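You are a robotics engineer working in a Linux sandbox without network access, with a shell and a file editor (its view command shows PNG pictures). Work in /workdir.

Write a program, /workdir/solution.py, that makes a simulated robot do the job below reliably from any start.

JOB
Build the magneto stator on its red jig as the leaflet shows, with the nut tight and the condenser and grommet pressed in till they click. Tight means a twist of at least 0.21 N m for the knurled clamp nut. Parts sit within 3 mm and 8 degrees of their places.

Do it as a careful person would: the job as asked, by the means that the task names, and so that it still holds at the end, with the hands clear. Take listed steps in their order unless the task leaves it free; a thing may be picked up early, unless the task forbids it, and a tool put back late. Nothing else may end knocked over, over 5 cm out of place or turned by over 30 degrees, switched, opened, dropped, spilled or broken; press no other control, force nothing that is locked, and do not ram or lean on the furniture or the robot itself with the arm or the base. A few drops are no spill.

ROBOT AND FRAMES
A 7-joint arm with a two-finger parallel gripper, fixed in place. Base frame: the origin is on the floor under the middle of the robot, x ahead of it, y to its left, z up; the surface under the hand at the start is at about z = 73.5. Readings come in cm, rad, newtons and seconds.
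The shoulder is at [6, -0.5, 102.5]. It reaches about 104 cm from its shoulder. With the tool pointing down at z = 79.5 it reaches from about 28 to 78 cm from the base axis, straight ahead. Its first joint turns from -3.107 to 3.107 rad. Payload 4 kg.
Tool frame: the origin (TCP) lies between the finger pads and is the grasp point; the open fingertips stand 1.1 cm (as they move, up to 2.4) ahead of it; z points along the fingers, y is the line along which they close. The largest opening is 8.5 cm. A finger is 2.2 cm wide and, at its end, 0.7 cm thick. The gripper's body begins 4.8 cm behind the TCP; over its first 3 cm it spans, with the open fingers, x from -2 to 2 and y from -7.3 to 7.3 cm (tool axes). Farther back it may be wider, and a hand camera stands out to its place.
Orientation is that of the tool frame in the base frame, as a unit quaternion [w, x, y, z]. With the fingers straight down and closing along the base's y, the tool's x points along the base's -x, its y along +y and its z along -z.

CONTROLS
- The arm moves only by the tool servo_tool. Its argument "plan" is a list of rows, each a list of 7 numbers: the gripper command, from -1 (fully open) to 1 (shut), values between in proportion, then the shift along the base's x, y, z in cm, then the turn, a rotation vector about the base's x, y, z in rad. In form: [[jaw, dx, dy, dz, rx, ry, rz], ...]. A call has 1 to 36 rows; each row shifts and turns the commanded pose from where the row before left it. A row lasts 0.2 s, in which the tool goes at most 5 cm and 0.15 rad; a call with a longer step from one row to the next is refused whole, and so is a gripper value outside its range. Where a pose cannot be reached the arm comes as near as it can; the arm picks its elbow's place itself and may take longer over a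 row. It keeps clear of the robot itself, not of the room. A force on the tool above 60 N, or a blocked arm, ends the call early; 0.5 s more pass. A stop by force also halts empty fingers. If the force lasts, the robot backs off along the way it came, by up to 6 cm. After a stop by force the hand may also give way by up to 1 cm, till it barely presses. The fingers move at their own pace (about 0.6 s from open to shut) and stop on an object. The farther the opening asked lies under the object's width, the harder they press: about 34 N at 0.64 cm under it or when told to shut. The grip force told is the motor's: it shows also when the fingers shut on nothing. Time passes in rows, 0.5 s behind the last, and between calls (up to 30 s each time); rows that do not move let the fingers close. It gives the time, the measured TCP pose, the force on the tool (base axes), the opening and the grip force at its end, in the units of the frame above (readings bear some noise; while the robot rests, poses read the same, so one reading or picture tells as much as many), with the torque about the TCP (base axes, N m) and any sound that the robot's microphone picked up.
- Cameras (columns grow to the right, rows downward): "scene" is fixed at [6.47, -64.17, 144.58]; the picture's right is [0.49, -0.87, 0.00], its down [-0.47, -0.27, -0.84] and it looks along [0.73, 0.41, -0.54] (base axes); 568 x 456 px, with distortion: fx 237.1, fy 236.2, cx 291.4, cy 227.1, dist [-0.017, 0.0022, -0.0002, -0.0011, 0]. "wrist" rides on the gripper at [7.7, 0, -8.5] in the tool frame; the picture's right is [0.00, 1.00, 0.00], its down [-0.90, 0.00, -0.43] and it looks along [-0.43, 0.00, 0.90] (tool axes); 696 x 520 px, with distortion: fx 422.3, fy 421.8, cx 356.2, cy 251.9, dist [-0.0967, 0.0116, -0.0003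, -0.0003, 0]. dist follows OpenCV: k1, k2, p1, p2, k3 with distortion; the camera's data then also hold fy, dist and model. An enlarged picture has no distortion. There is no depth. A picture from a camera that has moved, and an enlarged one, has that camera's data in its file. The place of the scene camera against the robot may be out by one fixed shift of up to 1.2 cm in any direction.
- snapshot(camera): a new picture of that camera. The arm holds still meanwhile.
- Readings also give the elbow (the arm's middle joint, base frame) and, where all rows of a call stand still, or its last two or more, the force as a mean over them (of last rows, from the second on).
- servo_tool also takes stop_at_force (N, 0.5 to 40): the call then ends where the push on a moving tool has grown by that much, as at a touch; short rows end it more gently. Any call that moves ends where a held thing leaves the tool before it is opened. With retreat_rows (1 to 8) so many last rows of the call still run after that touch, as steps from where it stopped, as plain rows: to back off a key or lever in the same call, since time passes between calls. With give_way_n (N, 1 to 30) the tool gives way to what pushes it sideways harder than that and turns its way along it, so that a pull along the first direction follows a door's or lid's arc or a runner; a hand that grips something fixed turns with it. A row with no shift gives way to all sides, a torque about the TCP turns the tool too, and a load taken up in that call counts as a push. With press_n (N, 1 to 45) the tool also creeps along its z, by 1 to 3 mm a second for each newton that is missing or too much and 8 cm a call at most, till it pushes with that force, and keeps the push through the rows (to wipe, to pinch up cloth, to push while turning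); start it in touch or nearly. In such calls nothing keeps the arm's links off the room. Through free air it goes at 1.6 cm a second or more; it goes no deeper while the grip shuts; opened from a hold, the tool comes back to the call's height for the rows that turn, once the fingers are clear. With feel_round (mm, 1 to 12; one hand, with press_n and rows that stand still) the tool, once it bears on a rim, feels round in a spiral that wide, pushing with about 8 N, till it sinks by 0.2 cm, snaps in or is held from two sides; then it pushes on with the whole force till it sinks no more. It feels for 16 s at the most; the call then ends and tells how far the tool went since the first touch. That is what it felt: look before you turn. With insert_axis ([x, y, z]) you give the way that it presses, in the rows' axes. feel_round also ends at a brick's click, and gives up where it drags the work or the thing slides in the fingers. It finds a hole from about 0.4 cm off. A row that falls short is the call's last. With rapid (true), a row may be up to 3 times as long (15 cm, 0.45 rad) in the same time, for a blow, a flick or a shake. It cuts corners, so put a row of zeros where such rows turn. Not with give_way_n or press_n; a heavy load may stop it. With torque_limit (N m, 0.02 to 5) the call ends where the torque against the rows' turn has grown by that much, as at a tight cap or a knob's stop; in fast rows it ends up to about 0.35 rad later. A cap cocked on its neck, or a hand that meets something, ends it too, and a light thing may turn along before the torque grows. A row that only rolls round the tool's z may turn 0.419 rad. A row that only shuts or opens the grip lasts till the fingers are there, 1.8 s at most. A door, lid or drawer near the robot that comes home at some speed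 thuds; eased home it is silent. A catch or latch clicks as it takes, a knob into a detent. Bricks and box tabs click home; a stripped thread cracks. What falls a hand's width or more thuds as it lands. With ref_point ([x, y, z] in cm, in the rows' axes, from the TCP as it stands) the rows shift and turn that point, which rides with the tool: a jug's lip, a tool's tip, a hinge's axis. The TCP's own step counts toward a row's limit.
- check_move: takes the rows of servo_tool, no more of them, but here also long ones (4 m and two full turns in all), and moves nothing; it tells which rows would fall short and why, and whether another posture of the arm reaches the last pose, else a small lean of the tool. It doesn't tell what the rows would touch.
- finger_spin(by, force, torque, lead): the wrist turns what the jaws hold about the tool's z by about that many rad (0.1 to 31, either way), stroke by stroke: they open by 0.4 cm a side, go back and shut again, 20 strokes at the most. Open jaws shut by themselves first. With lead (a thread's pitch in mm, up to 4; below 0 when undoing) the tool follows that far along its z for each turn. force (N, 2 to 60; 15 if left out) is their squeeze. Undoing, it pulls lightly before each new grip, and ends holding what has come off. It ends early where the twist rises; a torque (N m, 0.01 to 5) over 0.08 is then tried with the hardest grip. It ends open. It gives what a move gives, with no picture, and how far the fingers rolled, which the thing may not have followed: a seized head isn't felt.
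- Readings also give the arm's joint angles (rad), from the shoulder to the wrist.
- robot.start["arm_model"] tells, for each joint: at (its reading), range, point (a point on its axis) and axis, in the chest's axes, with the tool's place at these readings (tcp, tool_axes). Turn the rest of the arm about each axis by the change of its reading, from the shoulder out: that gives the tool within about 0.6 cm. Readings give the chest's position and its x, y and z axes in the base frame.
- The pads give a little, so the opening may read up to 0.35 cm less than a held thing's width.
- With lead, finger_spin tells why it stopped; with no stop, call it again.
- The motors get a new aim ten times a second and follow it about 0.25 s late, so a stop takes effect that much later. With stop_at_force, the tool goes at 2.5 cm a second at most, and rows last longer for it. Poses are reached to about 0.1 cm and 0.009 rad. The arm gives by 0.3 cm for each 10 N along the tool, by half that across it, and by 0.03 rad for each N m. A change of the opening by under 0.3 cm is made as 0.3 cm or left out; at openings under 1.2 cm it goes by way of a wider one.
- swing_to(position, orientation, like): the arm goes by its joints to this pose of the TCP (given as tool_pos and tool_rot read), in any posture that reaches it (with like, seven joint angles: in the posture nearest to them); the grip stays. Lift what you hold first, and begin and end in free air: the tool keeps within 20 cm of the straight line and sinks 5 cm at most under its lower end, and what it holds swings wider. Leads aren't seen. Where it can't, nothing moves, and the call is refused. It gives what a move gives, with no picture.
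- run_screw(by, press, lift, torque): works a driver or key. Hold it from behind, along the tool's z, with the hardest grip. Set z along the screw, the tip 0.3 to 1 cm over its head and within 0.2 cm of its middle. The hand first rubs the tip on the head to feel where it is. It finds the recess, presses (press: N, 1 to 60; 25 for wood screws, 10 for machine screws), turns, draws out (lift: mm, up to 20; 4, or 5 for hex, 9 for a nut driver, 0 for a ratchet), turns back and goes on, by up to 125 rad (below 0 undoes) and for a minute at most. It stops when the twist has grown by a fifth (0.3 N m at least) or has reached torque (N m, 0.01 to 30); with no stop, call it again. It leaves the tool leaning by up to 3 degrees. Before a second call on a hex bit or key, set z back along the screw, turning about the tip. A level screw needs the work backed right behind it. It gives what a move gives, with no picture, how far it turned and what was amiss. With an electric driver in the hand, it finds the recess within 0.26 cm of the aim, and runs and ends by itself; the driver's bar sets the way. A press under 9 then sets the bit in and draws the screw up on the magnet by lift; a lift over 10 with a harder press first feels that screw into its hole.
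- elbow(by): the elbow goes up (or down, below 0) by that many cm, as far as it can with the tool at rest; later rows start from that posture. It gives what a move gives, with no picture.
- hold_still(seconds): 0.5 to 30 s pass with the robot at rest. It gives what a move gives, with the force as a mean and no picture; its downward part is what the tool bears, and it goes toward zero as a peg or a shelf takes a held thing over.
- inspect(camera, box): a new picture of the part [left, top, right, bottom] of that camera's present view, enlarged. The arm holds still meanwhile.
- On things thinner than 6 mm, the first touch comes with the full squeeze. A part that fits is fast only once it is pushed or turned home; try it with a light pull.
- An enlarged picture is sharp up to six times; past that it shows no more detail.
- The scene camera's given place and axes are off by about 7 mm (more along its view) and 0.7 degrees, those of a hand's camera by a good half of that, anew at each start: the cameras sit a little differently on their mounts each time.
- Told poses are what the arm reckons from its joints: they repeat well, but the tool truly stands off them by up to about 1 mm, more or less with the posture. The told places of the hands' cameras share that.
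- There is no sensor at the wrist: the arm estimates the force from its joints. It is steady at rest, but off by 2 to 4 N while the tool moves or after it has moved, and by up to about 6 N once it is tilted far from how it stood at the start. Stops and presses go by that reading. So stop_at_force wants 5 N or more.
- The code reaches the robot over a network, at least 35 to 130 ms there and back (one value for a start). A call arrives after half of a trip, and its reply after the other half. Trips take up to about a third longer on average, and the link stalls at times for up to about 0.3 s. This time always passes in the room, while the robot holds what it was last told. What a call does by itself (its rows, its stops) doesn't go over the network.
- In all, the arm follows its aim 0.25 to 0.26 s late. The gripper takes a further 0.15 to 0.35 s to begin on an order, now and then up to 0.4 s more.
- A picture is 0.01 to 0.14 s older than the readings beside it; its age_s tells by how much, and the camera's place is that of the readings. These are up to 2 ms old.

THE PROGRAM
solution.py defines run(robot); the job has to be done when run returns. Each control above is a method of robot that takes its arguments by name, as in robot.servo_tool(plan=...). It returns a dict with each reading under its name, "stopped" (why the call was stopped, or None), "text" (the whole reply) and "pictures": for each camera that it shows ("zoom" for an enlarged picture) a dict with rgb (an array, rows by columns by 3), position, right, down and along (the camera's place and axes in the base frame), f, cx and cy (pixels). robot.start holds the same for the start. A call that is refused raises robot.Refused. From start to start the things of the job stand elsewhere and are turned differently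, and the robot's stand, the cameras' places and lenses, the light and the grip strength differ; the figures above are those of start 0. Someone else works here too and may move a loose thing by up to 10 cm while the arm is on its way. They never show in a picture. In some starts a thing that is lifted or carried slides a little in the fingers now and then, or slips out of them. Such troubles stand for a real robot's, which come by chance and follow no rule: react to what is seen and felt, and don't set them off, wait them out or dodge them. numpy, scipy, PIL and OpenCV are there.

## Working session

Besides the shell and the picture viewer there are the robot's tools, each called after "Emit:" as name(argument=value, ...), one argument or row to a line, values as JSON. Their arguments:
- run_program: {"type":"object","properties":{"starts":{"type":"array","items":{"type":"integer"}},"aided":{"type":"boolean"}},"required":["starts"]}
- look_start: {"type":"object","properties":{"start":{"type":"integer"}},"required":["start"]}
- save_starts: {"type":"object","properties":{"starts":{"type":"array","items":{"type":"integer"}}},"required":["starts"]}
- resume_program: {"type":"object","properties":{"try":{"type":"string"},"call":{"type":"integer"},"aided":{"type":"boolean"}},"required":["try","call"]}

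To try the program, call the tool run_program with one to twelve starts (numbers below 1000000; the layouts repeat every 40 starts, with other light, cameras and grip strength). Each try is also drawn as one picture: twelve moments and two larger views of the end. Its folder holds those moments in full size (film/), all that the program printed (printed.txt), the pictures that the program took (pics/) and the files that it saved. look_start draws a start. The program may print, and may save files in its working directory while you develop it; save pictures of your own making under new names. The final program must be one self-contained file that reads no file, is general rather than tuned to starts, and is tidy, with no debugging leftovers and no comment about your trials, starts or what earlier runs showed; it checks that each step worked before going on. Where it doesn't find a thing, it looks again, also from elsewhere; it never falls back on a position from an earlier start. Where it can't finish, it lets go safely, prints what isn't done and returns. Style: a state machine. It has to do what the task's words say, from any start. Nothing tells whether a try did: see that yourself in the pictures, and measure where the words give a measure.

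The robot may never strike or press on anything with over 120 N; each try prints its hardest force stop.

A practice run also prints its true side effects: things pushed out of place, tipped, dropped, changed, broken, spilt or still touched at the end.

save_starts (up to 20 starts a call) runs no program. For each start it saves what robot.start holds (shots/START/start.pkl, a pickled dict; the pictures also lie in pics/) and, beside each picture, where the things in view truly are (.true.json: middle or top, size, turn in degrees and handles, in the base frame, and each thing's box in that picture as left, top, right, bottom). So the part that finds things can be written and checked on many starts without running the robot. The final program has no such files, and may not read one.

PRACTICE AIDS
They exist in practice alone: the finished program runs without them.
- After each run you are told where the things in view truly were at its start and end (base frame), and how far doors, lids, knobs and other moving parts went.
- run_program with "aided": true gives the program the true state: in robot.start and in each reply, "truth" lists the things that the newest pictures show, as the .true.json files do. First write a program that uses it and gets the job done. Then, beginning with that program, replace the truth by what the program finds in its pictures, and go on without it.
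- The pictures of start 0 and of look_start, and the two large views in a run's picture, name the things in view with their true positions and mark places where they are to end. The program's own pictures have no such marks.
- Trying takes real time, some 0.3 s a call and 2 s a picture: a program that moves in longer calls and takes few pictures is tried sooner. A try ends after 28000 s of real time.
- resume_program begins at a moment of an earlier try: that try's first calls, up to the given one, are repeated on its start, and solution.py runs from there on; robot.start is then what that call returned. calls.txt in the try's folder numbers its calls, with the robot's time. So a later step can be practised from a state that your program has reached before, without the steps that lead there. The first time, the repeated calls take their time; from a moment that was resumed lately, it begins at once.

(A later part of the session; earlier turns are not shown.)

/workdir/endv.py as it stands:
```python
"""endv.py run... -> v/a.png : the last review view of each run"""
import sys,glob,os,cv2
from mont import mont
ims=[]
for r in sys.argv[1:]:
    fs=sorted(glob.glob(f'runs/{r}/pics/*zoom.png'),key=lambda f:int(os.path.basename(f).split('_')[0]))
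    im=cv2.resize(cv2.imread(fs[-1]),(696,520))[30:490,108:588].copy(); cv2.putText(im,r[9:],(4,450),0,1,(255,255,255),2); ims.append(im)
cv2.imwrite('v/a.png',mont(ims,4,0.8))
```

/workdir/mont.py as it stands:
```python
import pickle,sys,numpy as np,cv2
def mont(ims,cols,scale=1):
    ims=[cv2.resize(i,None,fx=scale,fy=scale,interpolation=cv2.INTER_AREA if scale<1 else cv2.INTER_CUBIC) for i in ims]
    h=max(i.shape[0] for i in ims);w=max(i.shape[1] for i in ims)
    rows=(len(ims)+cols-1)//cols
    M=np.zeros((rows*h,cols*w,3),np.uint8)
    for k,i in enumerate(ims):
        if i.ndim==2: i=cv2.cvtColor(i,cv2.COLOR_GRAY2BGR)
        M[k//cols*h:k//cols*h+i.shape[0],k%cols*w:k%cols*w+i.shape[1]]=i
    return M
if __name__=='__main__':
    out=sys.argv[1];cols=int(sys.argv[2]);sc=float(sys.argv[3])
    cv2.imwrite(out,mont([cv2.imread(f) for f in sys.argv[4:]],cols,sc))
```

Emit:
run_program(
  starts=[111,112,113,114,115,116,117,118,119,120],
)

```text
start 111: the program ran to its end; ended at 1374 s after 714 calls; force stops 0; side effects: none; picture: runs/036_start111/film.png
truly, at the start (base frame, cm): stator back plate middle [65.0, 30.5, 75.1], turned -90.0 degrees; six pole core middle [47.5, 23.8, 75.5], turned -61.0 degrees; thick clamp washer middle [51.5, 34.5, 75.5], turned -90.0 degrees; green charge coil middle [48.9, -3.1, 75.6], turned 33.0 degrees; white locking peg middle [58.7, -9.0, 75.6], turned -11.0 degrees; copper lighting coil middle [43.0, 5.3, 74.9], turned -70.0 degrees; white locking peg middle [42.5, 12.3, 74.6], turned -155.0 degrees; copper lighting coil middle [52.1, -22.1, 75.6], turned -145.0 degrees; white locking peg middle [65.8, -8.2, 75.6], turned -31.0 degrees; blue battery coil middle [68.9, -27.0, 74.6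], turned 22.0 degrees; white locking peg middle [66.7, -12.6, 75.6], turned -111.0 degrees; copper lighting coil middle [57.0, -12.5, 75.6], turned -90.0 degrees; white locking peg middle [54.8, -27.0, 74.6], turned -20.0 degrees; copper lighting coil middle [76.1, -17.8, 74.3], turned -68.0 degrees; white locking peg middle [70.8, -21.1, 75.6], turned 1.0 degrees; black pulse pickup middle [70.7, 15.0, 75.3], turned 7.0 degrees
truly, at the end (base frame, cm): stator back plate middle [58.0, 7.0, 78.3], turned -90.0 degrees; six pole core middle [58.0, 7.0, 79.9], turned -90.0 degrees; thick clamp washer middle [58.0, 6.9, 81.1], turned -126.0 degrees; green charge coil middle [58.1, 3.6, 79.4], turned 90.0 degrees; white locking peg middle [62.3, 9.4, 79.8], turned -100.0 degrees; copper lighting coil middle [61.0, 8.7, 79.4], turned 30.0 degrees; white locking peg middle [53.8, 9.4, 79.8], turned 33.0 degrees; copper lighting coil middle [61.0, 5.3, 79.4], turned -30.0 degrees; white locking peg middle [58.1, 11.9, 79.8], turned 91.0 degrees; blue battery coil middle [58.0, 10.4, 79.4], turned 90.0 degrees; white locking peg middle [53.8, 4.6, 79.8], turned 63.0 degrees; copper lighting coil middle [55.1, 5.3, 79.4], turned -150.0 degrees; white locking peg middle [58.1, 2.1, 79.8], turned -37.0 degrees; copper lighting coil middle [55.1, 8.7, 79.4], turned -30.0 degrees; white locking peg middle [62.3, 4.6, 79.8], turned -39.0 degrees; black pulse pickup middle [64.2, 7.0, 78.8], turned 90.0 degrees
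Setback at the pickup: the part has left the fingers.
The stator is built.

start 112: the program ran to its end; ended at 1234 s after 616 calls; force stops 0; side effects: none; picture: runs/036_start112/film.png
truly, at the start (base frame, cm): stator back plate middle [65.0, 30.5, 75.1], turned -90.0 degrees; six pole core middle [42.5, 19.1, 75.1], turned -130.0 degrees; thick clamp washer middle [51.5, 34.5, 75.5], turned -90.0 degrees; green charge coil middle [53.2, -9.7, 75.6], turned -64.0 degrees; white locking peg middle [52.0, 16.3, 75.6], turned -80.0 degrees; copper lighting coil middle [67.3, 1.2, 75.6], turned 80.0 degrees; white locking peg middle [42.6, -3.4, 74.6], turned -113.0 degrees; copper lighting coil middle [72.7, -27.5, 74.6], turned -43.0 degrees; white locking peg middle [65.7, -4.4, 75.6], turned -110.0 degrees; blue battery coil middle [55.1, -21.0, 75.6], turned 34.0 degrees; white locking peg middle [70.7, 0.0, 75.6], turned 9.0 degrees; copper lighting coil middle [57.7, -15.8, 75.6], turned 94.0 degrees; copper lighting coil middle [59.4, -24.6, 75.6], turned -2.0 degrees; white locking peg middle [49.4, -22.3, 75.6], turned 152.0 degrees; black pulse pickup middle [69.5, -4.5, 75.3], turned -90.0 degrees; yellow terminal block middle [66.7, -13.3, 75.4], turned -68.0 degrees
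truly, at the end (base frame, cm): stator back plate middle [58.0, 7.0, 78.3], turned -90.0 degrees; six pole core middle [58.0, 7.0, 79.9], turned -150.0 degrees; thick clamp washer middle [58.0, 7.0, 81.1], turned -115.0 degrees; green charge coil middle [58.0, 3.6, 79.4], turned -90.0 degrees; white locking peg middle [53.8, 9.4, 79.8], turned 97.0 degrees; copper lighting coil middle [61.0, 8.7, 79.4], turned 30.0 degrees; white locking peg middle [53.8, 4.5, 79.8], turned 93.0 degrees; copper lighting coil middle [61.0, 5.3, 79.4], turned -30.0 degrees; white locking peg middle [62.3, 9.5, 79.8], turned -60.0 degrees; blue battery coil middle [58.0, 10.4, 79.4], turned 90.0 degrees; white locking peg middle [58.0, 11.9, 79.8], turned -140.0 degrees; copper lighting coil middle [55.1, 5.3, 79.4], turned 30.0 degrees; white locking peg middle [62.3, 4.6, 79.8], turned 178.0 degrees; copper lighting coil middle [55.1, 8.7, 79.4], turned 150.0 degrees; white locking peg middle [58.1, 2.1, 79.8], turned 128.0 degrees; black pulse pickup middle [64.2, 7.0, 78.8], turned -90.0 degrees
The stator is built.

start 113: the program ran to its end; ended at 1354 s after 687 calls; force stops 0; side effects: none; picture: runs/036_start113/film.png
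truly, at the start (base frame, cm): stator back plate middle [67.5, -31.5, 75.1], turned -135.0 degrees; six pole core middle [50.1, -25.3, 75.5], turned 104.0 degrees; thick clamp washer middle [60.8, -19.1, 75.5], turned -135.0 degrees; green charge coil middle [34.9, -42.5, 75.6], turned -134.0 degrees; white locking peg middle [39.7, -49.9, 75.6], turned 65.0 degrees; copper lighting coil middle [36.7, -37.5, 75.6], turned 109.0 degrees; white locking peg middle [28.6, -40.0, 74.6], turned -160.0 degrees; copper lighting coil middle [22.5, -67.3, 74.6], turned 148.0 degrees; white locking peg middle [31.5, -52.1, 75.6], turned -168.0 degrees; blue battery coil middle [29.6, -70.6, 75.6], turned 103.0 degrees; white locking peg middle [35.2, -64.6, 75.6], turned -170.0 degrees; copper lighting coil middle [44.2, -70.4, 74.3], turned -36.0 degrees; white locking peg middle [19.2, -51.4, 74.6], turned -116.0 degrees; copper lighting coil middle [40.1, -74.1, 74.3], turned -2.0 degrees; white locking peg middle [17.7, -59.1, 75.6], turned -19.0 degrees; black pulse pickup middle [43.3, -62.1, 75.3], turned 69.0 degrees
truly, at the end (base frame, cm): stator back plate middle [45.9, -43.2, 78.3], turned -135.0 degrees; six pole core middle [46.0, -43.1, 79.9], turned 105.0 degrees; thick clamp washer middle [45.9, -43.1, 81.1], turned -167.0 degrees; green charge coil middle [43.6, -45.5, 79.4], turned -135.0 degrees; white locking peg middle [50.8, -44.4, 79.8], turned 151.0 degrees; copper lighting coil middle [42.7, -42.3, 79.4], turned 165.0 degrees; white locking peg middle [44.7, -38.4, 79.8], turned -156.0 degrees; copper lighting coil middle [46.8, -46.4, 79.4], turned 105.0 degrees; white locking peg middle [49.4, -39.7, 79.8], turned -100.0 degrees; blue battery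 coil middle [48.5, -40.7, 79.4], turned 45.0 degrees; white locking peg middle [41.2, -41.8, 79.8], turned 41.0 degrees; copper lighting coil middle [49.3, -44.0, 79.4], turned 165.0 degrees; white locking peg middle [42.5, -46.6, 79.8], turned -15.0 degrees; copper lighting coil middle [45.0, -39.8, 79.4], turned -75.0 degrees; white locking peg middle [47.3, -47.9, 79.8], turned 14.0 degrees; black pulse pickup middle [50.3, -47.4, 78.8], turned -135.0 degrees
The stator is built.

start 114: the program ran to its end; ended at 1468 s after 733 calls; force stops 0; side effects: none; picture: runs/036_start114/film.png
truly, at the start (base frame, cm): stator back plate middle [65.0, 30.5, 75.1], turned -90.0 degrees; six pole core middle [42.5, 33.1, 75.1], turned -179.0 degrees; thick clamp washer middle [51.5, 34.5, 75.5], turned -90.0 degrees; green charge coil middle [48.9, 2.2, 75.6], turned -176.0 degrees; white locking peg middle [54.7, -4.7, 75.6], turned 126.0 degrees; copper lighting coil middle [43.1, 17.2, 74.6], turned -169.0 degrees; white locking peg middle [48.4, -10.7, 75.6], turned -41.0 degrees; copper lighting coil middle [44.7, -15.9, 74.3], turned 91.0 degrees; white locking peg middle [43.9, -8.1, 74.6], turned 62.0 degrees; blue battery coil middle [56.5, -18.9, 75.6], turned -86.0 degrees; white locking peg middle [72.4, -10.1, 75.6], turned -145.0 degrees; copper lighting coil middle [57.0, -15.2, 75.6], turned 69.0 degrees; white locking peg middle [63.5, -26.4, 74.6], turned 60.0 degrees; copper lighting coil middle [52.7, -27.0, 74.6], turned 144.0 degrees; white locking peg middle [47.1, -14.0, 75.6], turned -148.0 degrees; black pulse pickup middle [67.6, 6.1, 75.3], turned 148.0 degrees
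truly, at the end (base frame, cm): stator back plate middle [58.0, 7.0, 78.3], turned -90.0 degrees; six pole core middle [58.0, 7.0, 79.9], turned 150.0 degrees; thick clamp washer middle [58.1, 7.0, 81.1], turned -120.0 degrees; green charge coil middle [58.0, 3.6, 79.4], turned -90.0 degrees; white locking peg middle [53.8, 4.6, 79.8], turned -2.0 degrees; copper lighting coil middle [55.0, 5.4, 79.4], turned -150.0 degrees; white locking peg middle [62.3, 9.5, 79.8], turned -137.0 degrees; copper lighting coil middle [61.0, 8.8, 79.4], turned -150.0 degrees; white locking peg middle [53.8, 9.5, 79.8], turned 42.0 degrees; blue battery coil middle [58.1, 10.5, 79.4], turned -90.0 degrees; white locking peg middle [58.0, 12.0, 79.8], turned 24.0 degrees; copper lighting coil middle [55.1, 8.8, 79.4], turned 150.0 degrees; white locking peg middle [62.2, 4.6, 79.8], turned 118.0 degrees; copper lighting coil middle [61.0, 5.3, 79.4], turned 150.0 degrees; white locking peg middle [58.0, 2.1, 79.8], turned -180.0 degrees; black pulse pickup middle [64.2, 7.0, 78.8], turned -90.0 degrees
Setback at the condenser: the part has left the fingers.
The stator is built.

start 115: the program ran to its end; ended at 1389 s after 699 calls; force stops 0; side effects: none; picture: runs/036_start115/film.png
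truly, at the start (base frame, cm): stator back plate middle [65.0, 30.5, 75.1], turned -90.0 degrees; six pole core middle [52.8, 21.0, 75.5], turned -90.0 degrees; thick clamp washer middle [51.5, 34.5, 75.5], turned -90.0 degrees; green charge coil middle [43.0, 18.0, 74.6], turned -83.0 degrees; white locking peg middle [43.6, 5.7, 74.6], turned 155.0 degrees; copper lighting coil middle [43.9, 10.0, 74.9], turned 94.0 degrees; white locking peg middle [44.1, -2.6, 74.6], turned -55.0 degrees; copper lighting coil middle [57.5, -26.8, 74.3], turned -80.0 degrees; white locking peg middle [47.4, 2.6, 75.6], turned 8.0 degrees; blue battery coil middle [47.1, -22.0, 75.6], turned 171.0 degrees; white locking peg middle [70.9, 4.2, 75.6], turned 46.0 degrees; copper lighting coil middle [69.4, 14.0, 75.6], turned -88.0 degrees; white locking peg middle [51.1, -16.2, 75.6], turned -156.0 degrees; copper lighting coil middle [55.6, -12.0, 75.6], turned -119.0 degrees; white locking peg middle [64.8, -26.7, 74.6], turned -118.0 degrees; black pulse pickup middle [72.7, -2.2, 75.3], turned 77.0 degrees
truly, at the end (base frame, cm): stator back plate middle [58.0, 7.0, 78.3], turned -90.0 degrees; six pole core middle [58.0, 7.0, 79.9], turned -90.0 degrees; thick clamp washer middle [58.1, 7.0, 81.1], turned -122.0 degrees; green charge coil middle [58.1, 3.6, 79.4], turned -90.0 degrees; white locking peg middle [58.0, 11.9, 79.8], turned -131.0 degrees; copper lighting coil middle [61.0, 8.7, 79.4], turned 30.0 degrees; white locking peg middle [53.8, 9.5, 79.8], turned 132.0 degrees; copper lighting coil middle [55.1, 8.7, 79.4], turned -30.0 degrees; white locking peg middle [62.3, 9.4, 79.8], turned 86.0 degrees; blue battery coil middle [58.0, 10.5, 79.4], turned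 -89.0 degrees; white locking peg middle [62.3, 4.5, 79.8], turned 149.0 degrees; copper lighting coil middle [61.0, 5.3, 79.4], turned -30.0 degrees; white locking peg middle [53.8, 4.5, 79.8], turned 61.0 degrees; copper lighting coil middle [55.1, 5.3, 79.4], turned -150.0 degrees; white locking peg middle [58.0, 2.1, 79.8], turned -118.0 degrees; black pulse pickup middle [64.1, 6.9, 78.8], turned -91.0 degrees
The stator is built.

start 116: the program ran to its end; ended at 1281 s after 642 calls; force stops 0; side effects: none; picture: runs/036_start116/film.png
truly, at the start (base frame, cm): stator back plate middle [65.0, 30.5, 75.1], turned -90.0 degrees; six pole core middle [43.2, 21.2, 75.1], turned 109.0 degrees; thick clamp washer middle [51.5, 34.5, 75.5], turned -90.0 degrees; green charge coil middle [48.2, 1.5, 75.6], turned 73.0 degrees; white locking peg middle [53.4, -8.9, 75.6], turned 114.0 degrees; copper lighting coil middle [44.6, 8.0, 74.6], turned -162.0 degrees; white locking peg middle [49.8, -8.7, 75.6], turned -174.0 degrees; copper lighting coil middle [53.8, -15.3, 75.6], turned 74.0 degrees; white locking peg middle [60.3, -8.5, 75.6], turned 100.0 degrees; blue battery coil middle [57.8, -21.3, 75.6], turned 86.0 degrees; white locking peg middle [71.0, 6.1, 75.6], turned -112.0 degrees; copper lighting coil middle [73.1, -16.0, 75.6], turned -165.0 degrees; white locking peg middle [51.2, -23.3, 75.6], turned -122.0 degrees; copper lighting coil middle [45.3, -16.3, 75.1], turned 108.0 degrees; black pulse pickup middle [73.4, 1.9, 75.3], turned -71.0 degrees; yellow terminal block middle [68.8, 10.4, 75.4], turned 149.0 degrees
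truly, at the end (base frame, cm): stator back plate middle [58.1, 7.0, 78.3], turned -90.0 degrees; six pole core middle [58.1, 7.0, 79.9], turned 90.0 degrees; thick clamp washer middle [58.1, 6.9, 81.1], turned -124.0 degrees; green charge coil middle [58.1, 3.6, 79.4], turned 90.0 degrees; white locking peg middle [62.3, 4.6, 79.8], turned -100.0 degrees; copper lighting coil middle [55.1, 8.7, 79.4], turned 150.0 degrees; white locking peg middle [53.9, 9.5, 79.8], turned -153.0 degrees; copper lighting coil middle [55.1, 5.3, 79.4], turned -150.0 degrees; white locking peg middle [62.3, 9.4, 79.8], turned -47.0 degrees; blue battery coil middle [58.1, 10.4, 79.4], turned 90.0 degrees; white locking peg middle [58.1, 11.9, 79.8], turned 112.0 degrees; copper lighting coil middle [61.0, 5.3, 79.4], turned 150.0 degrees; white locking peg middle [53.8, 4.5, 79.8], turned 130.0 degrees; copper lighting coil middle [61.0, 8.7, 79.4], turned -150.0 degrees; white locking peg middle [58.0, 2.1, 79.8], turned 117.0 degrees; black pulse pickup middle [64.1, 7.0, 78.8], turned 90.0 degrees
The stator is built.

start 117: the program ran to its end; ended at 1447 s after 707 calls; force stops 0; side effects: none; picture: runs/036_start117/film.png
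truly, at the start (base frame, cm): stator back plate middle [70.0, 30.5, 75.1], turned -90.0 degrees; six pole core middle [48.3, 23.6, 75.1], turned 49.0 degrees; thick clamp washer middle [56.5, 34.5, 75.5], turned -90.0 degrees; green charge coil middle [54.2, 1.8, 75.6], turned -55.0 degrees; white locking peg middle [52.1, -6.5, 75.6], turned -174.0 degrees; copper lighting coil middle [47.2, 7.5, 74.6], turned -130.0 degrees; copper lighting coil middle [80.3, -21.2, 74.6], turned -79.0 degrees; white locking peg middle [52.7, 7.5, 75.6], turned -177.0 degrees; blue battery coil middle [49.7, -18.4, 74.6], turned 51.0 degrees; copper lighting coil middle [78.4, -3.8, 75.6], turned 89.0 degrees; copper lighting coil middle [66.8, -27.2, 74.6], turned 15.0 degrees; black pulse pickup middle [74.6, 13.3, 75.3], turned 65.0 degrees; yellow terminal block middle [76.2, 1.9, 75.4], turned 160.0 degrees; knurled clamp nut middle [67.3, 17.0, 75.2], turned -19.0 degrees; silver condenser middle [74.4, -9.3, 75.3], turned 154.0 degrees; black cable grommet middle [75.0, -27.6, 74.3], turned -12.0 degrees
truly, at the end (base frame, cm): stator back plate middle [63.1, 6.9, 78.3], turned -90.0 degrees; six pole core middle [63.1, 7.0, 79.9], turned 30.0 degrees; thick clamp washer middle [63.0, 7.0, 81.1], turned -122.0 degrees; green charge coil middle [63.1, 3.6, 79.4], turned -90.0 degrees; white locking peg middle [63.1, 11.9, 79.8], turned -37.0 degrees; copper lighting coil middle [60.1, 8.7, 79.4], turned 150.0 degrees; white locking peg middle [58.9, 9.4, 79.8], turned 70.0 degrees; copper lighting coil middle [66.0, 5.2, 79.4], turned -30.0 degrees; white locking peg middle [67.4, 9.4, 79.8], turned 62.0 degrees; blue battery coil middle [63.1, 10.4, 79.4], turned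 90.0 degrees; white locking peg middle [58.9, 4.5, 79.8], turned -69.0 degrees; copper lighting coil middle [66.1, 8.7, 79.4], turned 30.0 degrees; white locking peg middle [67.3, 4.5, 79.8], turned -35.0 degrees; copper lighting coil middle [60.2, 5.2, 79.4], turned 30.0 degrees; white locking peg middle [63.1, 2.1, 79.8], turned 127.0 degrees; black pulse pickup middle [69.1, 6.9, 78.8], turned -90.0 degrees
The stator is built.

start 118: the program ran to its end; ended at 1479 s after 724 calls; force stops 0; side effects: none; picture: runs/036_start118/film.png
truly, at the start (base frame, cm): stator back plate middle [70.9, 21.5, 75.1], turned 0.0 degrees; six pole core middle [53.5, 19.4, 75.5], turned -124.0 degrees; thick clamp washer middle [56.5, 29.5, 75.5], turned -90.0 degrees; green charge coil middle [46.2, -10.0, 74.6], turned -54.0 degrees; white locking peg middle [61.1, -16.6, 75.6], turned -120.0 degrees; copper lighting coil middle [48.8, 4.1, 74.3], turned -177.0 degrees; white locking peg middle [50.8, -4.6, 74.6], turned -60.0 degrees; copper lighting coil middle [56.5, -20.8, 75.6], turned 22.0 degrees; blue battery coil middle [68.5, -31.6, 74.3], turned -9.0 degrees; white locking peg middle [74.8, -12.5, 75.6], turned -112.0 degrees; copper lighting coil middle [78.2, -8.6, 75.6], turned -165.0 degrees; white locking peg middle [66.3, -31.8, 74.6], turned 56.0 degrees; copper lighting coil middle [61.1, -22.0, 75.6], turned -121.0 degrees; white locking peg middle [61.6, -29.5, 75.6], turned -25.0 degrees; black pulse pickup middle [73.3, 5.8, 75.3], turned -174.0 degrees; yellow terminal block middle [73.9, -20.9, 75.4], turned 105.0 degrees
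truly, at the end (base frame, cm): stator back plate middle [63.1, 2.0, 78.3], turned -90.0 degrees; six pole core middle [63.1, 2.0, 79.9], turned -150.0 degrees; thick clamp washer middle [63.0, 1.9, 81.1], turned -115.0 degrees; green charge coil middle [63.1, -1.4, 79.4], turned 90.0 degrees; white locking peg middle [58.8, -0.5, 79.8], turned 89.0 degrees; copper lighting coil middle [66.0, 3.7, 79.4], turned -150.0 degrees; white locking peg middle [63.1, 6.9, 79.8], turned -145.0 degrees; copper lighting coil middle [60.1, 0.2, 79.4], turned 30.0 degrees; white locking peg middle [67.4, 4.4, 79.8], turned -155.0 degrees; blue battery coil middle [63.0, 5.4, 79.4], turned -90.0 degrees; white locking peg middle [58.8, 4.5, 79.8], turned -161.0 degrees; copper lighting coil middle [60.1, 3.7, 79.4], turned -30.0 degrees; white locking peg middle [63.0, -2.9, 79.8], turned 88.0 degrees; copper lighting coil middle [66.0, 0.3, 79.4], turned -30.0 degrees; white locking peg middle [67.3, -0.5, 79.8], turned 137.0 degrees; black pulse pickup middle [69.1, 2.0, 78.8], turned 90.0 degrees
The stator is built.

start 119: the program ran to its end; ended at 1292 s after 667 calls; force stops 0; side effects: none; picture: runs/036_start119/film.png
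truly, at the start (base frame, cm): stator back plate middle [65.0, 35.5, 75.1], turned -90.0 degrees; six pole core middle [52.8, 26.0, 75.5], turned -90.0 degrees; thick clamp washer middle [51.5, 39.5, 75.5], turned -90.0 degrees; green charge coil middle [41.7, -5.0, 74.6], turned -65.0 degrees; white locking peg middle [48.1, 17.1, 75.6], turned 116.0 degrees; copper lighting coil middle [49.3, -4.4, 75.6], turned -69.0 degrees; white locking peg middle [53.4, 1.8, 75.6], turned -7.0 degrees; copper lighting coil middle [68.6, -23.2, 74.3], turned 131.0 degrees; white locking peg middle [65.9, -3.1, 75.6], turned -143.0 degrees; blue battery coil middle [60.6, -21.7, 74.6], turned -28.0 degrees; white locking peg middle [72.5, -9.7, 75.6], turned -21.0 degrees; copper lighting coil middle [57.0, -7.5, 75.6], turned -90.0 degrees; copper lighting coil middle [44.6, -16.2, 74.6], turned 107.0 degrees; white locking peg middle [55.7, -17.8, 75.6], turned -105.0 degrees; black pulse pickup middle [75.5, 20.2, 74.1], turned 87.0 degrees; yellow terminal block middle [68.1, 5.7, 75.4], turned 115.0 degrees
truly, at the end (base frame, cm): stator back plate middle [58.0, 12.0, 78.3], turned -91.0 degrees; six pole core middle [58.0, 12.0, 79.9], turned -90.0 degrees; thick clamp washer middle [58.0, 12.0, 81.1], turned -121.0 degrees; green charge coil middle [58.1, 8.5, 79.4], turned -90.0 degrees; white locking peg middle [53.8, 14.4, 79.8], turned -106.0 degrees; copper lighting coil middle [55.1, 10.2, 79.4], turned 30.0 degrees; white locking peg middle [62.3, 14.4, 79.8], turned 62.0 degrees; copper lighting coil middle [61.0, 13.7, 79.4], turned -150.0 degrees; white locking peg middle [58.1, 16.9, 79.8], turned -61.0 degrees; blue battery coil middle [58.0, 15.4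, 79.4], turned 90.0 degrees; white locking peg middle [53.8, 9.5, 79.8], turned -125.0 degrees; copper lighting coil middle [55.1, 13.7, 79.4], turned -30.0 degrees; white locking peg middle [62.3, 9.5, 79.8], turned -5.0 degrees; copper lighting coil middle [61.0, 10.2, 79.4], turned 150.0 degrees; white locking peg middle [58.0, 7.1, 79.8], turned 174.0 degrees; black pulse pickup middle [64.1, 11.9, 78.8], turned 89.0 degrees
Setback at the pickup: the part has left the fingers.
The stator is built.

start 120: the program ran to its end; ended at 1419 s after 715 calls; force stops 0; side effects: none; picture: runs/036_start120/film.png
truly, at the start (base frame, cm): stator back plate middle [70.0, 25.5, 75.1], turned -90.0 degrees; six pole core middle [55.1, 19.9, 75.5], turned 85.0 degrees; thick clamp washer middle [56.5, 29.5, 75.5], turned -90.0 degrees; green charge coil middle [60.3, -11.6, 75.6], turned -90.0 degrees; white locking peg middle [57.1, -14.6, 75.6], turned -150.0 degrees; copper lighting coil middle [49.4, -14.2, 74.6], turned 106.0 degrees; white locking peg middle [52.9, 11.3, 75.6], turned -145.0 degrees; copper lighting coil middle [52.7, -32.8, 74.9], turned 176.0 degrees; white locking peg middle [60.8, -6.3, 75.6], turned 53.0 degrees; blue battery coil middle [52.0, -18.6, 75.6], turned 34.0 degrees; white locking peg middle [77.6, 0.3, 75.6], turned 168.0 degrees; copper lighting coil middle [78.2, 4.2, 75.6], turned -74.0 degrees; white locking peg middle [73.6, -25.1, 75.6], turned 35.0 degrees; copper lighting coil middle [62.6, -28.2, 75.6], turned 84.0 degrees; black pulse pickup middle [73.2, -11.1, 75.3], turned -65.0 degrees; yellow terminal block middle [62.1, -21.3, 75.4], turned -28.0 degrees
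truly, at the end (base frame, cm): stator back plate middle [63.0, 2.0, 78.3], turned -90.0 degrees; six pole core middle [63.0, 2.0, 79.9], turned 90.0 degrees; thick clamp washer middle [63.0, 2.0, 81.1], turned -124.0 degrees; green charge coil middle [63.0, -1.6, 79.4], turned -90.0 degrees; white locking peg middle [58.8, -0.5, 79.8], turned 84.0 degrees; copper lighting coil middle [60.1, 0.3, 79.4], turned -150.0 degrees; white locking peg middle [63.0, 6.9, 79.8], turned -122.0 degrees; copper lighting coil middle [66.1, 3.9, 79.4], turned -150.0 degrees; white locking peg middle [67.3, 4.5, 79.8], turned 180.0 degrees; blue battery coil middle [63.0, 5.4, 79.4], turned 90.0 degrees; white locking peg middle [58.8, 4.4, 79.8], turned -11.0 degrees; copper lighting coil middle [60.1, 3.8, 79.4], turned -30.0 degrees; white locking peg middle [67.3, -0.4, 79.8], turned 37.0 degrees; copper lighting coil middle [66.0, 0.3, 79.4], turned 150.0 degrees; white locking peg middle [63.0, -2.9, 79.8], turned -30.0 degrees; black pulse pickup middle [69.2, 2.0, 78.8], turned -90.0 degrees
The stator is built.
```

```bash
cd /workdir; python3 endv.py 036_start{111,112,113,114,115,116,117,118,119,120}
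```

```text
(no output)
```

View /workdir/v/a.png

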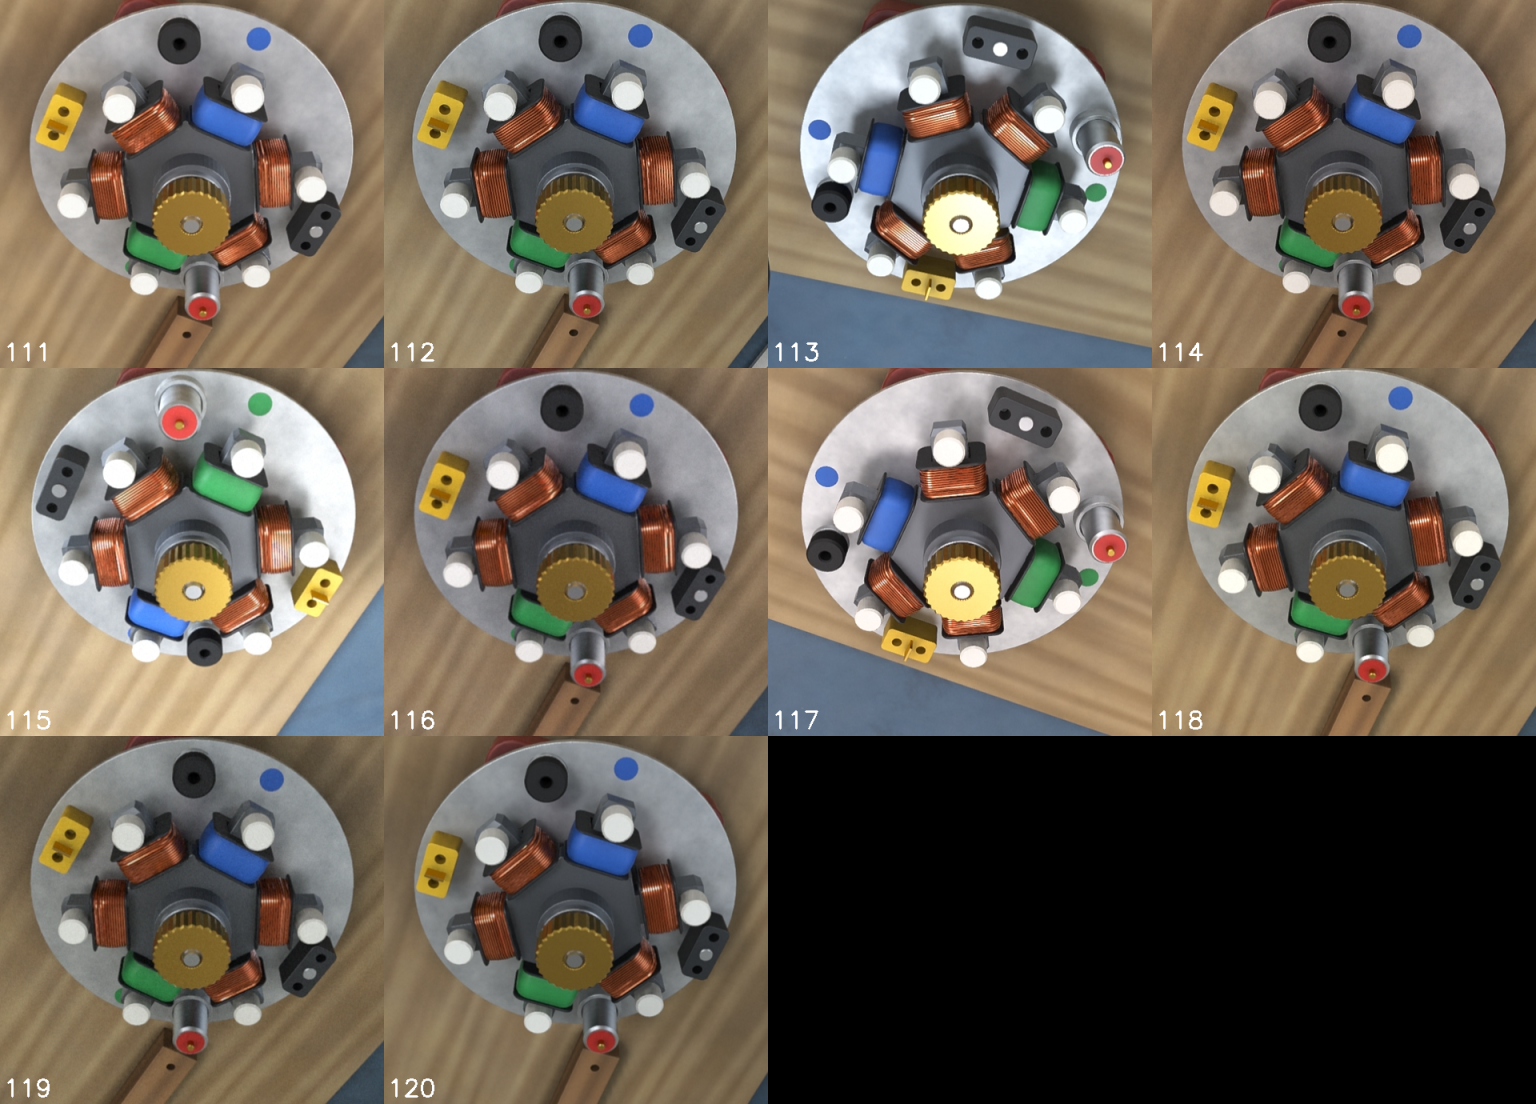

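View /workdir/runs/036_start120/film.png

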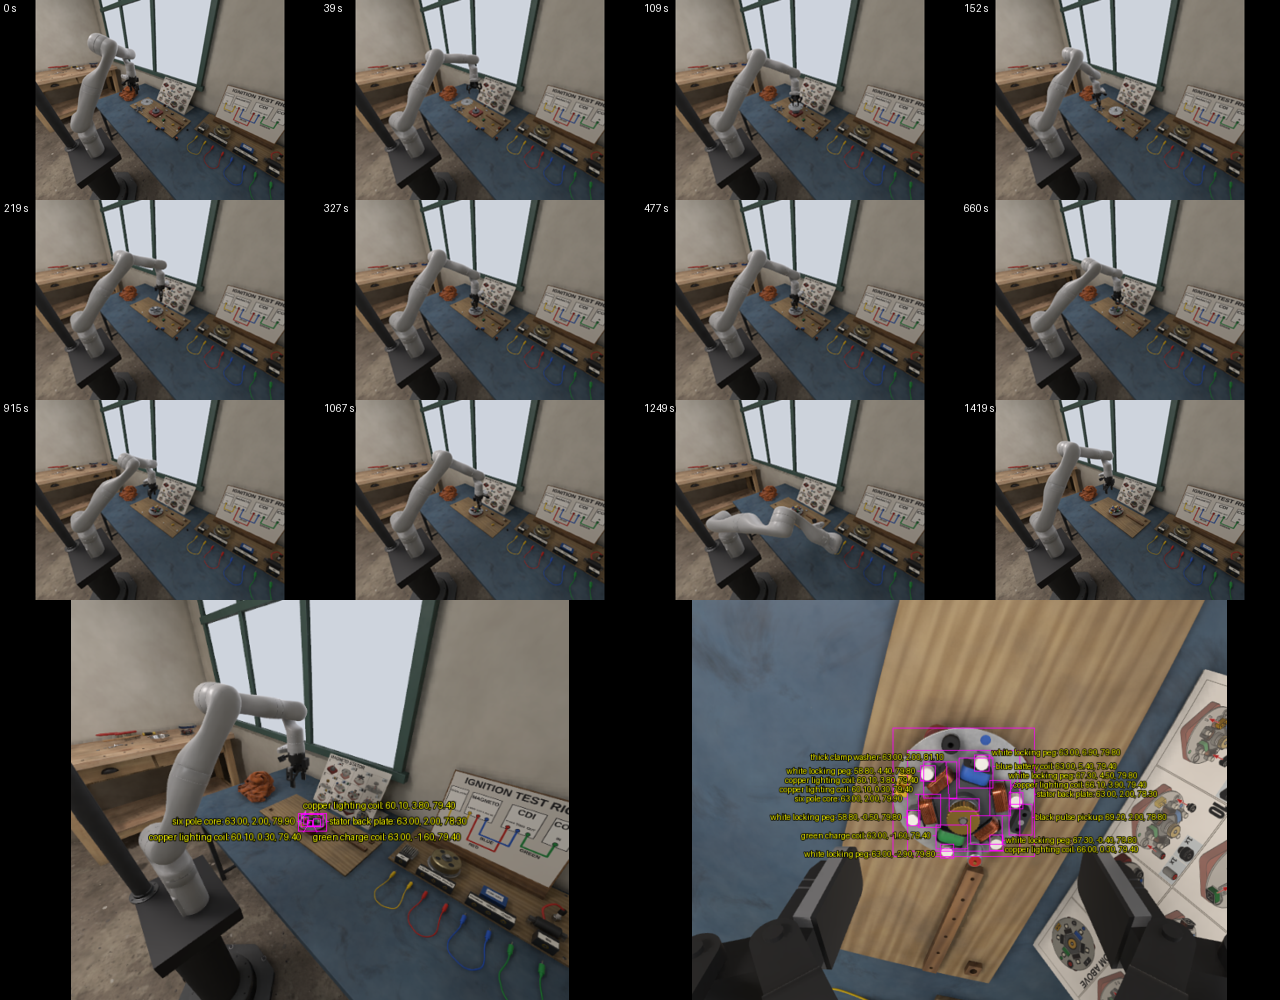

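```bash
cd /workdir; sed -n 1,255p src/20_things.py
```

```text
# ---------------------------------------------------------------- the things of the job (cm)

def disc(stuff, r, rings, at=None, holes=(), edged=True):
    return Loft(stuff, circle(r), rings, at, holes, edged)


def box(stuff, a, b, rings, at=None, r=0.0, holes=(), edged=True):
    return Loft(stuff, rect(a, b, r), rings, at, holes, edged)


def hex_hole(top, edged=True):
    return Loft(None, hexagon(1.85), [0, top], edged=edged)


# The jig's frame: on the post's axis, on top of the grey disc, with the white triangle at -x.
TABLE_TOP = 73.5
BOARD_Z, TABLE_Z, STUD_TOP, RIM = -3.2, -4.2, 5.2, 7.2
TRIANGLE = shift(-4.62, 0, -1.2)
GROMMET_SEAT, CONDENSER_SEAT = shift(-3.0, 5.196), shift(3.0, -5.196)
POLES = [rot_z(PI / 6 + k * PI / 3) for k in range(6)]
ALONG_X = rot_y(PI / 2)

JIG = Model([box('red', 11.17, 11.17, [-3.0, -1.22], r=1.2),
             disc('iron', 3.6, [-1.22, 0]),
             Loft('steel', hexagon(1.8), [0, 2.45, (3.18, 0.44)]),
             disc('steel', 0.4, [3.18, 5.0, (STUD_TOP, 0.09)]),
             disc('brass', 0.245, [0, 0.4, (0.58, 0.08)], shift(-2.8))], 0.15,
            marks=[((np.radians([0, 120, 240]), np.full(3, 0.43)), TRIANGLE)])


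BOARD = Model([box('board', 27, 64, [TABLE_Z, BOARD_Z], shift(2))], 0.5)
RACK_HOLES = [shift(5, -11 - 3.6 * k, -2.85) for k in range(6)]
FIXTURES = Model([box('beech', 2.18, 20.17, [BOARD_Z, -1.6], shift(5, -20),
                      holes=[disc(None, 0.245, [0, 1.25], at) for at in RACK_HOLES]),
                  box('beech', 2.2, 2.2, [BOARD_Z, -2.3], shift(11.5, -28.5)),
                  box('beech', 2.0, 2.0, [BOARD_Z, -2.4], shift(-6.5, 27.5))], 0.3)

ROOM_ALOFT = disc(None, RIM, [0, 2.5]).verts.reshape(-1, 3)

# Room that the test rig, its leads and the rag take up beside the board.
CLUTTER = Model([box(None, 30, 22, [TABLE_Z, -2.8], shift(22.5, -49.2)),
                 box(None, 28, 20, [TABLE_Z, 3], shift(22.5, -50.5)),
                 box(None, 12, 21, [TABLE_Z, 22], shift(32, -49.5)),
                 box(None, 24, 18, [TABLE_Z, -2], shift(-4, -51)),
                 box(None, 28, 21, [TABLE_Z, 8], shift(1, 48.5))], 30)

# The leaflet's frame: on the table, in the middle of its lower edge; it leans back along x.
LEAFLET = Model([box('paper', 0.02, 42, [0, 30], shift(z=0.33) @ rot_y(0.52))], 0.4)
LEAFLET_STAND = Model([box('paper', 20, 42.4, [-0.2, 30.2], shift(-0.15, 0, 0.33) @ rot_y(0.52) @ shift(10))], 9)


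def plate_model():
    pins = [shift(-6.12, y) for y in (-0.6, 0.6)] + [shift(6.12, y) for y in (-0.9, 0.9)]
    holes = [hex_hole(0.3, False), disc(None, 0.37, [0, 0.3], shift(-2.8)),
             disc(None, 0.53, [0, 0.3], GROMMET_SEAT, edged=False)]
    return Model([disc('alu', RIM, [0, 0.3], holes=holes),
                  disc('alu', 1.8, [0.3, 1.2], holes=[hex_hole(1.2)]),
                  disc('alu', 0.83, [0.3, 0.6], GROMMET_SEAT, [disc(None, 0.53, [0, 0.6], GROMMET_SEAT)]),
                  disc('alu', 1.04, [0.3, 0.97], CONDENSER_SEAT, [disc(None, 0.87, [0.3, 0.97], CONDENSER_SEAT)]),
                  *[disc('steel', 0.185, [0.3, 1.0, (1.15, 0.07)], at) for at in pins],
                  disc('blue', 0.5, [0.3, 0.305], shift(0, 6.4)),
                  disc('green', 0.5, [0.3, 0.305], shift(0, -6.4))], 0.15)


def core_model():
    poles = [box('iron', 1.0, 1.39, [2.65, 5.22, (5.51, 0.13)], at @ shift(z=0.5) @ ALONG_X,
                 holes=[disc(None, 0.215, [0, 1], at @ shift(4.91))]) for at in POLES]
    return Model([Loft('iron', hexagon(5.3), [0, 1], holes=[hex_hole(1, False)]),
                  disc('iron', 1.6, [1, 2], holes=[hex_hole(2)]), *poles], 0.12)


def coil_model(wire):
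    bore, tunnel = (box(None, 1.11, 1.51, [-0.75, 0.75], ALONG_X, edged=e) for e in (True, False))
    return Model([box('black', 2.18, 2.78, [-0.75, -0.66], ALONG_X, 0.43, [bore]),
                  box('black', 2.18, 2.78, [0.66, 0.75], ALONG_X, 0.43, [tunnel]),
                  box(wire, 2.0, 2.6, [-0.66, 0.66], ALONG_X, 0.5, [tunnel], edged=False)])


def block_model(stuff, length, height, r, pitch, top):
    holes = [disc(None, 0.233, [0, height], shift(0, y)) for y in (-pitch, pitch)]
    return Model([box(stuff, 1.29, length, [0, height], r=r, holes=holes), top], 0.07)


def pinch(z, width, a, b, turn=np.eye(4)):
    """Two faces to hold: a tool frame between them, their distance and their half sizes in it."""
    return shift(z=z) @ turn @ rot_y(PI), width, a, b


class Kind:
    """A kind of part; its z axis points up when it is built in.

    rests: (the part's axis that points down, quarter turns from upright) for each way it can lie;
    same: turns about its middle that leave it the same, besides any about z for a round part;
    body: the number of the loft that the fingers hold.
    """

    def __init__(self, name, model, pinches, rests, same=(), is_round=False, body=0):
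        self.name, self.model, self.pinches, self.is_round = name, model, pinches, is_round
        self.same = [turned(np.eye(4), turn, model.middle) for turn in [(0, 0, 0), *same]]
        self.rests, self.body = rests, model.lofts[body]
        self.is_wide = model.radius > 4

    def ways_to_lie(self, down):
        """All of its rests; a round part is rolled so that its side faces along down."""
        spin = rot_z(np.arctan2(down[1], down[0]) * self.is_round)
        ways = [((spin @ same)[:3, :3] @ axis, flips) for axis, flips in self.rests for same in self.same]
        return [way for k, way in enumerate(ways) if all(way[0] @ axis < 0.9 for axis, _ in ways[:k])]

    def rest_near(self, down):
        return max(self.ways_to_lie(down), key=lambda way: way[0] @ down)


UPRIGHT, ON_SIDE, ON_END, INVERTED = (-EZ, 0), (EX, 1), (EY, 1), (EZ, 2)
LEANING = unit(np.array([0.86, 0, -0.51]))
HALF_TURNS = PI * np.eye(3)
ACROSS_X, ACROSS_Z = rot_z(PI / 2), rot_x(PI / 2)

PLATE = Kind('back plate', plate_model(), [pinch(0.75, 3.6, 0, 0.45)], [UPRIGHT], body=1)
CORE = Kind('core', core_model(), [pinch(1.5, 3.2, 0, 0.5)], [UPRIGHT],
            [k * PI / 3 * EZ for k in range(1, 6)], body=1)
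WASHER = Kind('washer', Model([disc('steel', 1.39, [0, 0.4], holes=[disc(None, 0.48, [0, 0.4])])]),
              [pinch(0.2, 2.78, 0, 0.2)], [UPRIGHT], HALF_TURNS[:1], True)
NUT = Kind('nut', Model([disc('brass', 1.465, [(0.3, 0.06), 0.37, 1.34, (1.4, 0.06)],
                              holes=[disc(None, 0.43, [0.3, 1.4])]),
                         disc('brass', 1.01, [0, 0.3], holes=[disc(None, 0.52, [0, 0.3])])]),
           [pinch(0.87, 3.0, 0, 0.5), pinch(0.7, 1.4, 0.75, 0.75, ACROSS_Z)],
           [UPRIGHT, ON_SIDE, INVERTED], is_round=True)
BLUE_COIL, GREEN_COIL, COPPER_COIL = COILS = [
    Kind(wire + ' coil', coil_model(wire),
         [pinch(0, 2.8, 0.72, 0.75), pinch(0, 1.5, 1.2, 1.0, ACROSS_X), pinch(0, 2.2, 0.72, 1.05, ACROSS_Z)],
         [UPRIGHT, ON_SIDE, ON_END], HALF_TURNS, body=2) for wire in ('blue', 'green', 'copper')]
PEG = Kind('peg', Model([disc('white', 0.2, [(0, 0.04), 0.1, 1.25]),
                         disc('white', 0.6, [1.25, 2.08, (2.2, 0.07)])], 0.07),
           [pinch(1.7, 1.2, 0, 0.43), pinch(1.1, 2.2, 0.15, 0.15, ACROSS_Z)],
           [UPRIGHT, ON_SIDE, INVERTED], is_round=True, body=1)
TERMINAL = Kind('terminal block',
                block_model('yellow', 2.39, 1.3, 0.2, 0.6, box('brass', 0.8, 0.1, [1.3, 1.9])),
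                [pinch(0.65, 1.29, 1.0, 0.62, ACROSS_X), pinch(0.65, 2.39, 0.45, 0.62),
                 pinch(0.95, 1.9, 0.4, 0.2, ACROSS_Z)],
                [UPRIGHT, ON_SIDE, ON_END], HALF_TURNS[2:])
PICKUP = Kind('pickup', block_model('black', 2.79, 1.4, 0.3, 0.9, disc('steel', 0.3, [1.4, 1.48])),
              [pinch(0.7, 1.29, 1.1, 0.67, ACROSS_X), pinch(0.7, 2.79, 0.35, 0.67),
               pinch(0.74, 1.48, 0.3, 0.3, ACROSS_Z)],
              [UPRIGHT, ON_SIDE, ON_END, INVERTED], HALF_TURNS[2:])
GROMMET = Kind('grommet', Model([disc('black', 0.5, [(0, 0.09), 0.18, 0.63]),
                                 disc('black', 0.85, [(0.63, 0.09), 0.75, 1.45, (1.55, 0.09)],
                                      holes=[disc(None, 0.25, [0.9, 1.55])])], 0.07),
               [pinch(1.1, 1.7, 0, 0.35), pinch(0.775, 1.55, 0.3, 0.3, ACROSS_Z)],
               [UPRIGHT, ON_SIDE, INVERTED], is_round=True, body=1)
CONDENSER = Kind('condenser', Model([disc('chrome', 0.8, [(0, 0.12), 0.1, 2.48, (2.58, 0.12)]),
                                     disc('red', 0.65, [2.58, 2.63]),
                                     disc('brass', 0.15, [2.63, 3.0])], 0.08),
                 [pinch(1.7, 1.6, 0, 0.75), pinch(1.5, 3.0, 0.2, 0.2, ACROSS_Z)], [UPRIGHT, ON_SIDE], is_round=True)
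KINDS = [PLATE, CORE, WASHER, NUT, *COILS, PEG, TERMINAL, PICKUP, GROMMET, CONDENSER]


class Part:
    """A part and its pose. One found in pictures also has a score for the find, the share of its
    edges that showed, the number of views, and the kinds that it might be as well."""

    score, support, views, rivals = np.inf, 1.0, 2, ()

    def __init__(self, kind, pose):
        self.kind, self.pose = kind, pose

    @property
    def middle(self):
        return apply(self.pose, self.kind.model.middle)

    @property
    def flips(self):
        """The quarter turns that it takes to set the part upright."""
        return self.kind.rest_near(-self.pose[2, :3])[1]

    @property
    def solid(self):
        return self.kind.model, self.pose

    def takes_in(self, point):
        point = apply(inv(self.pose), point)
        return min(loft.distance(point) for loft in self.kind.model.lofts) < 0.3

    def like(self, pose):
        """Of the poses in which the part looks as it does now, the one nearest to the given one."""
        options = [self.pose @ same for same in self.kind.same]
        if self.kind.is_round:
            spins = [(inv(T) @ pose)[:2, :2] for T in options]
            options = [T @ rot_z(np.arctan2(s[1, 0] - s[0, 1], s[0, 0] + s[1, 1]))
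                       for T, s in zip(options, spins)]
        return min(options, key=lambda T: gap(T, pose)[1])

    def miss(self, pose):
        """How far the part's middle and its axes are from that pose."""
        return norm(self.middle - apply(pose, self.kind.model.middle)), gap(self.like(pose), pose)[1]


class Seat(Part):
    """A part's place on its carrier.

    The part goes in along way (in its own axes) and is engaged for the last run of it. It is let
    go with spare left to go, where the fingers have no room for the rest; the hand may lean by
    tilt. A seat is tried once its part has been put in, locked once that has clicked or is
    tight, and filled once it has been checked.
    """

    def __init__(self, kind, carrier, at, run, spare=0.0, way=-EZ, tilt=0.2):
        self.kind, self.carrier, self.at = kind, carrier, at
        self.tried = self.locked = self.filled = False
        self.run, self.spare, self.own_way, self.tilt = run, spare, way, tilt

    @property
    def pose(self):
        return self.carrier.pose @ self.at

    @pose.setter
    def pose(self, pose):
        self.at = inv(self.carrier.pose) @ pose

    @property
    def way(self):
        return self.pose[:3, :3] @ self.own_way

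    def short(self, part):
        """How far the part still has to go in."""
        return (self.middle - part.middle) @ self.way

    def aside(self, part):
        return norm(part.middle - self.middle + self.short(part) * self.way)

    def engages(self, part):
        """Whether the part is somewhere on its way in."""
        return self.short(part) < self.run + 0.3 and self.aside(part) < 0.8

    def takes(self, part):
        """Whether the part is far enough in to be let go."""
        return self.short(part) < min(self.spare + 0.45, self.run - 0.25) and self.aside(part) < 0.3


def leaflet_steps(jig):
    """The seats in the order in which the leaflet fills them."""
    plate = Seat(PLATE, jig, shift(), STUD_TOP, tilt=0.4)
    core = Seat(CORE, jig, shift(z=1.2), STUD_TOP - 1.2, tilt=0.4)
    coils = zip([BLUE_COIL, GREEN_COIL] + 4 * [COPPER_COIL], [POLES[k] for k in (1, 4, 0, 2, 3, 5)])
    return [plate, core, Seat(WASHER, core, shift(z=2.0), 2.0, 0.2),
            Seat(NUT, core, shift(z=2.4), 1.6, 0.7, tilt=0.03),
            *[Seat(kind, core, pole @ shift(3.4, 0, 0.5), 2.85, 1.3, -EX) for kind, pole in coils],
            *[Seat(PEG, core, pole @ shift(4.91, 0, -0.25), 1.25, 0.35) for pole in POLES],
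            Seat(TERMINAL, plate, shift(-6.12, 0, 0.3), 0.9),
            Seat(PICKUP, plate, shift(6.12, 0, 0.3), 0.9),
            Seat(GROMMET, plate, GROMMET_SEAT @ shift(z=-0.03), 0.63),
            Seat(CONDENSER, plate, CONDENSER_SEAT @ shift(z=0.3), 0.6)]
```

```bash
cd /workdir; ls runs/036_start120/pics | head -8; ls runs/036_start120/pics | wc -l; cat runs/036_start120/pics/$(ls runs/036_start120/pics | grep json | tail -1); grep -n "def seated" -A32 src/50_find.py; grep -n "def refit" -A28 src/50_find.py
```

```text
000_scene.json
000_scene.png
000_wrist.json
000_wrist.png
002_zoom.json
002_zoom.png
004_zoom.json
004_zoom.png
400
{"position": [58.69, 15.6, 102.2], "right": [0.9446, 0.3281, 0.0027], "down": [0.2952, -0.8534, 0.4297], "along": [0.1432, -0.4051, -0.903], "f": 787.2, "cx": 353.2, "cy": 158.0, "age_s": 0.03}500:    def seated(self, views, seat):
501-        """The part as it shows in its seat or on the way into it, or None."""
502-        model, others = seat.kind.model, self.standing(seat)[2:]
503-        along = abs(seat.own_way)
504-        best = None
505-        for short in np.arange(0, seat.run, 0.5):
506-            pose = moved(seat.pose, -seat.way * short)
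507-            held = trust(pose, pose @ frame(model.middle), 0.05 + 0.2 * along, (0.025, 0.025, 0.03))
508-            fit = Fit(views, model, pose, 0.4, others, held)
509-            best = fit if best is None or fit.support > best.support + 0.05 else best
510-            if best.support > 0.8:
511-                break
512-        part = Part(seat.kind, best.pose)
513-        fits = seat.aside(part) < 0.25 and part.miss(seat.pose)[1] < 0.12 and seat.short(part) > -0.3
514-        return part if fits and best.support > 0.55 else None
515-
516-    def refit(self, views, carrier, others):
517-        """Draws a part that carries seats onto the views; returns whether it shows in them.
518-
519-        Once clamped, the core takes the jig and all the rest along.
520-        """
521-        model, pose, others = carrier.kind.model, carrier.pose, others + self.standing(carrier)[2:]
522-        swing = 0.003 if carrier is self.jig else 0.015
523-        fit = Fit(views, model, pose, 0.3, others, trust(pose, pose, (0.06, 0.06, 0.01), (0.001, 0.001, swing)))
524-        if fit.support < 0.85:
525-            far = Fit(views, model, pose, 0.9, others, trust(pose, pose, (0.3, 0.3, 0.01), (0.001, 0.001, 4 * swing)))
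526-            fit = far if far.support > fit.support + 0.1 else fit
527-        if fit.seen < 8 * len(views) or fit.support < 0.5:
528-            return False
529-        if carrier.kind is CORE and any(seat.locked for seat in self.seats):
530-            self.jig.pose = fit.pose @ inv(carrier.at)
531-        else:
532-            carrier.pose = fit.pose
516:    def refit(self, views, carrier, others):
517-        """Draws a part that carries seats onto the views; returns whether it shows in them.
518-
519-        Once clamped, the core takes the jig and all the rest along.
520-        """
521-        model, pose, others = carrier.kind.model, carrier.pose, others + self.standing(carrier)[2:]
522-        swing = 0.003 if carrier is self.jig else 0.015
523-        fit = Fit(views, model, pose, 0.3, others, trust(pose, pose, (0.06, 0.06, 0.01), (0.001, 0.001, swing)))
524-        if fit.support < 0.85:
525-            far = Fit(views, model, pose, 0.9, others, trust(pose, pose, (0.3, 0.3, 0.01), (0.001, 0.001, 4 * swing)))
526-            fit = far if far.support > fit.support + 0.1 else fit
527-        if fit.seen < 8 * len(views) or fit.support < 0.5:
528-            return False
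529-        if carrier.kind is CORE and any(seat.locked for seat in self.seats):
530-            self.jig.pose = fit.pose @ inv(carrier.at)
531-        else:
532-            carrier.pose = fit.pose
533-        return True
534-
535-    def find_shifted_jig(self, views, others):
536-        """Seeks the jig, or the plate on it, all round its place; returns whether it has been shifted."""
537-        top = self.seats[0] if self.seats[0].filled or self.seats[0].tried else self.jig
538-        home, solids = top.pose, self.standing(top)[2:]
539-
540-        def fit_from(pose, reach):
541-            riders = [(model, pose @ inv(home) @ at) for model, at in solids]
542-            held = trust(pose, pose, (reach / 2, reach / 2, 0.01), (0.001, 0.001, 0.05))
543-            return Fit(views, top.kind.model, pose, reach, others + riders, held)
544-
```

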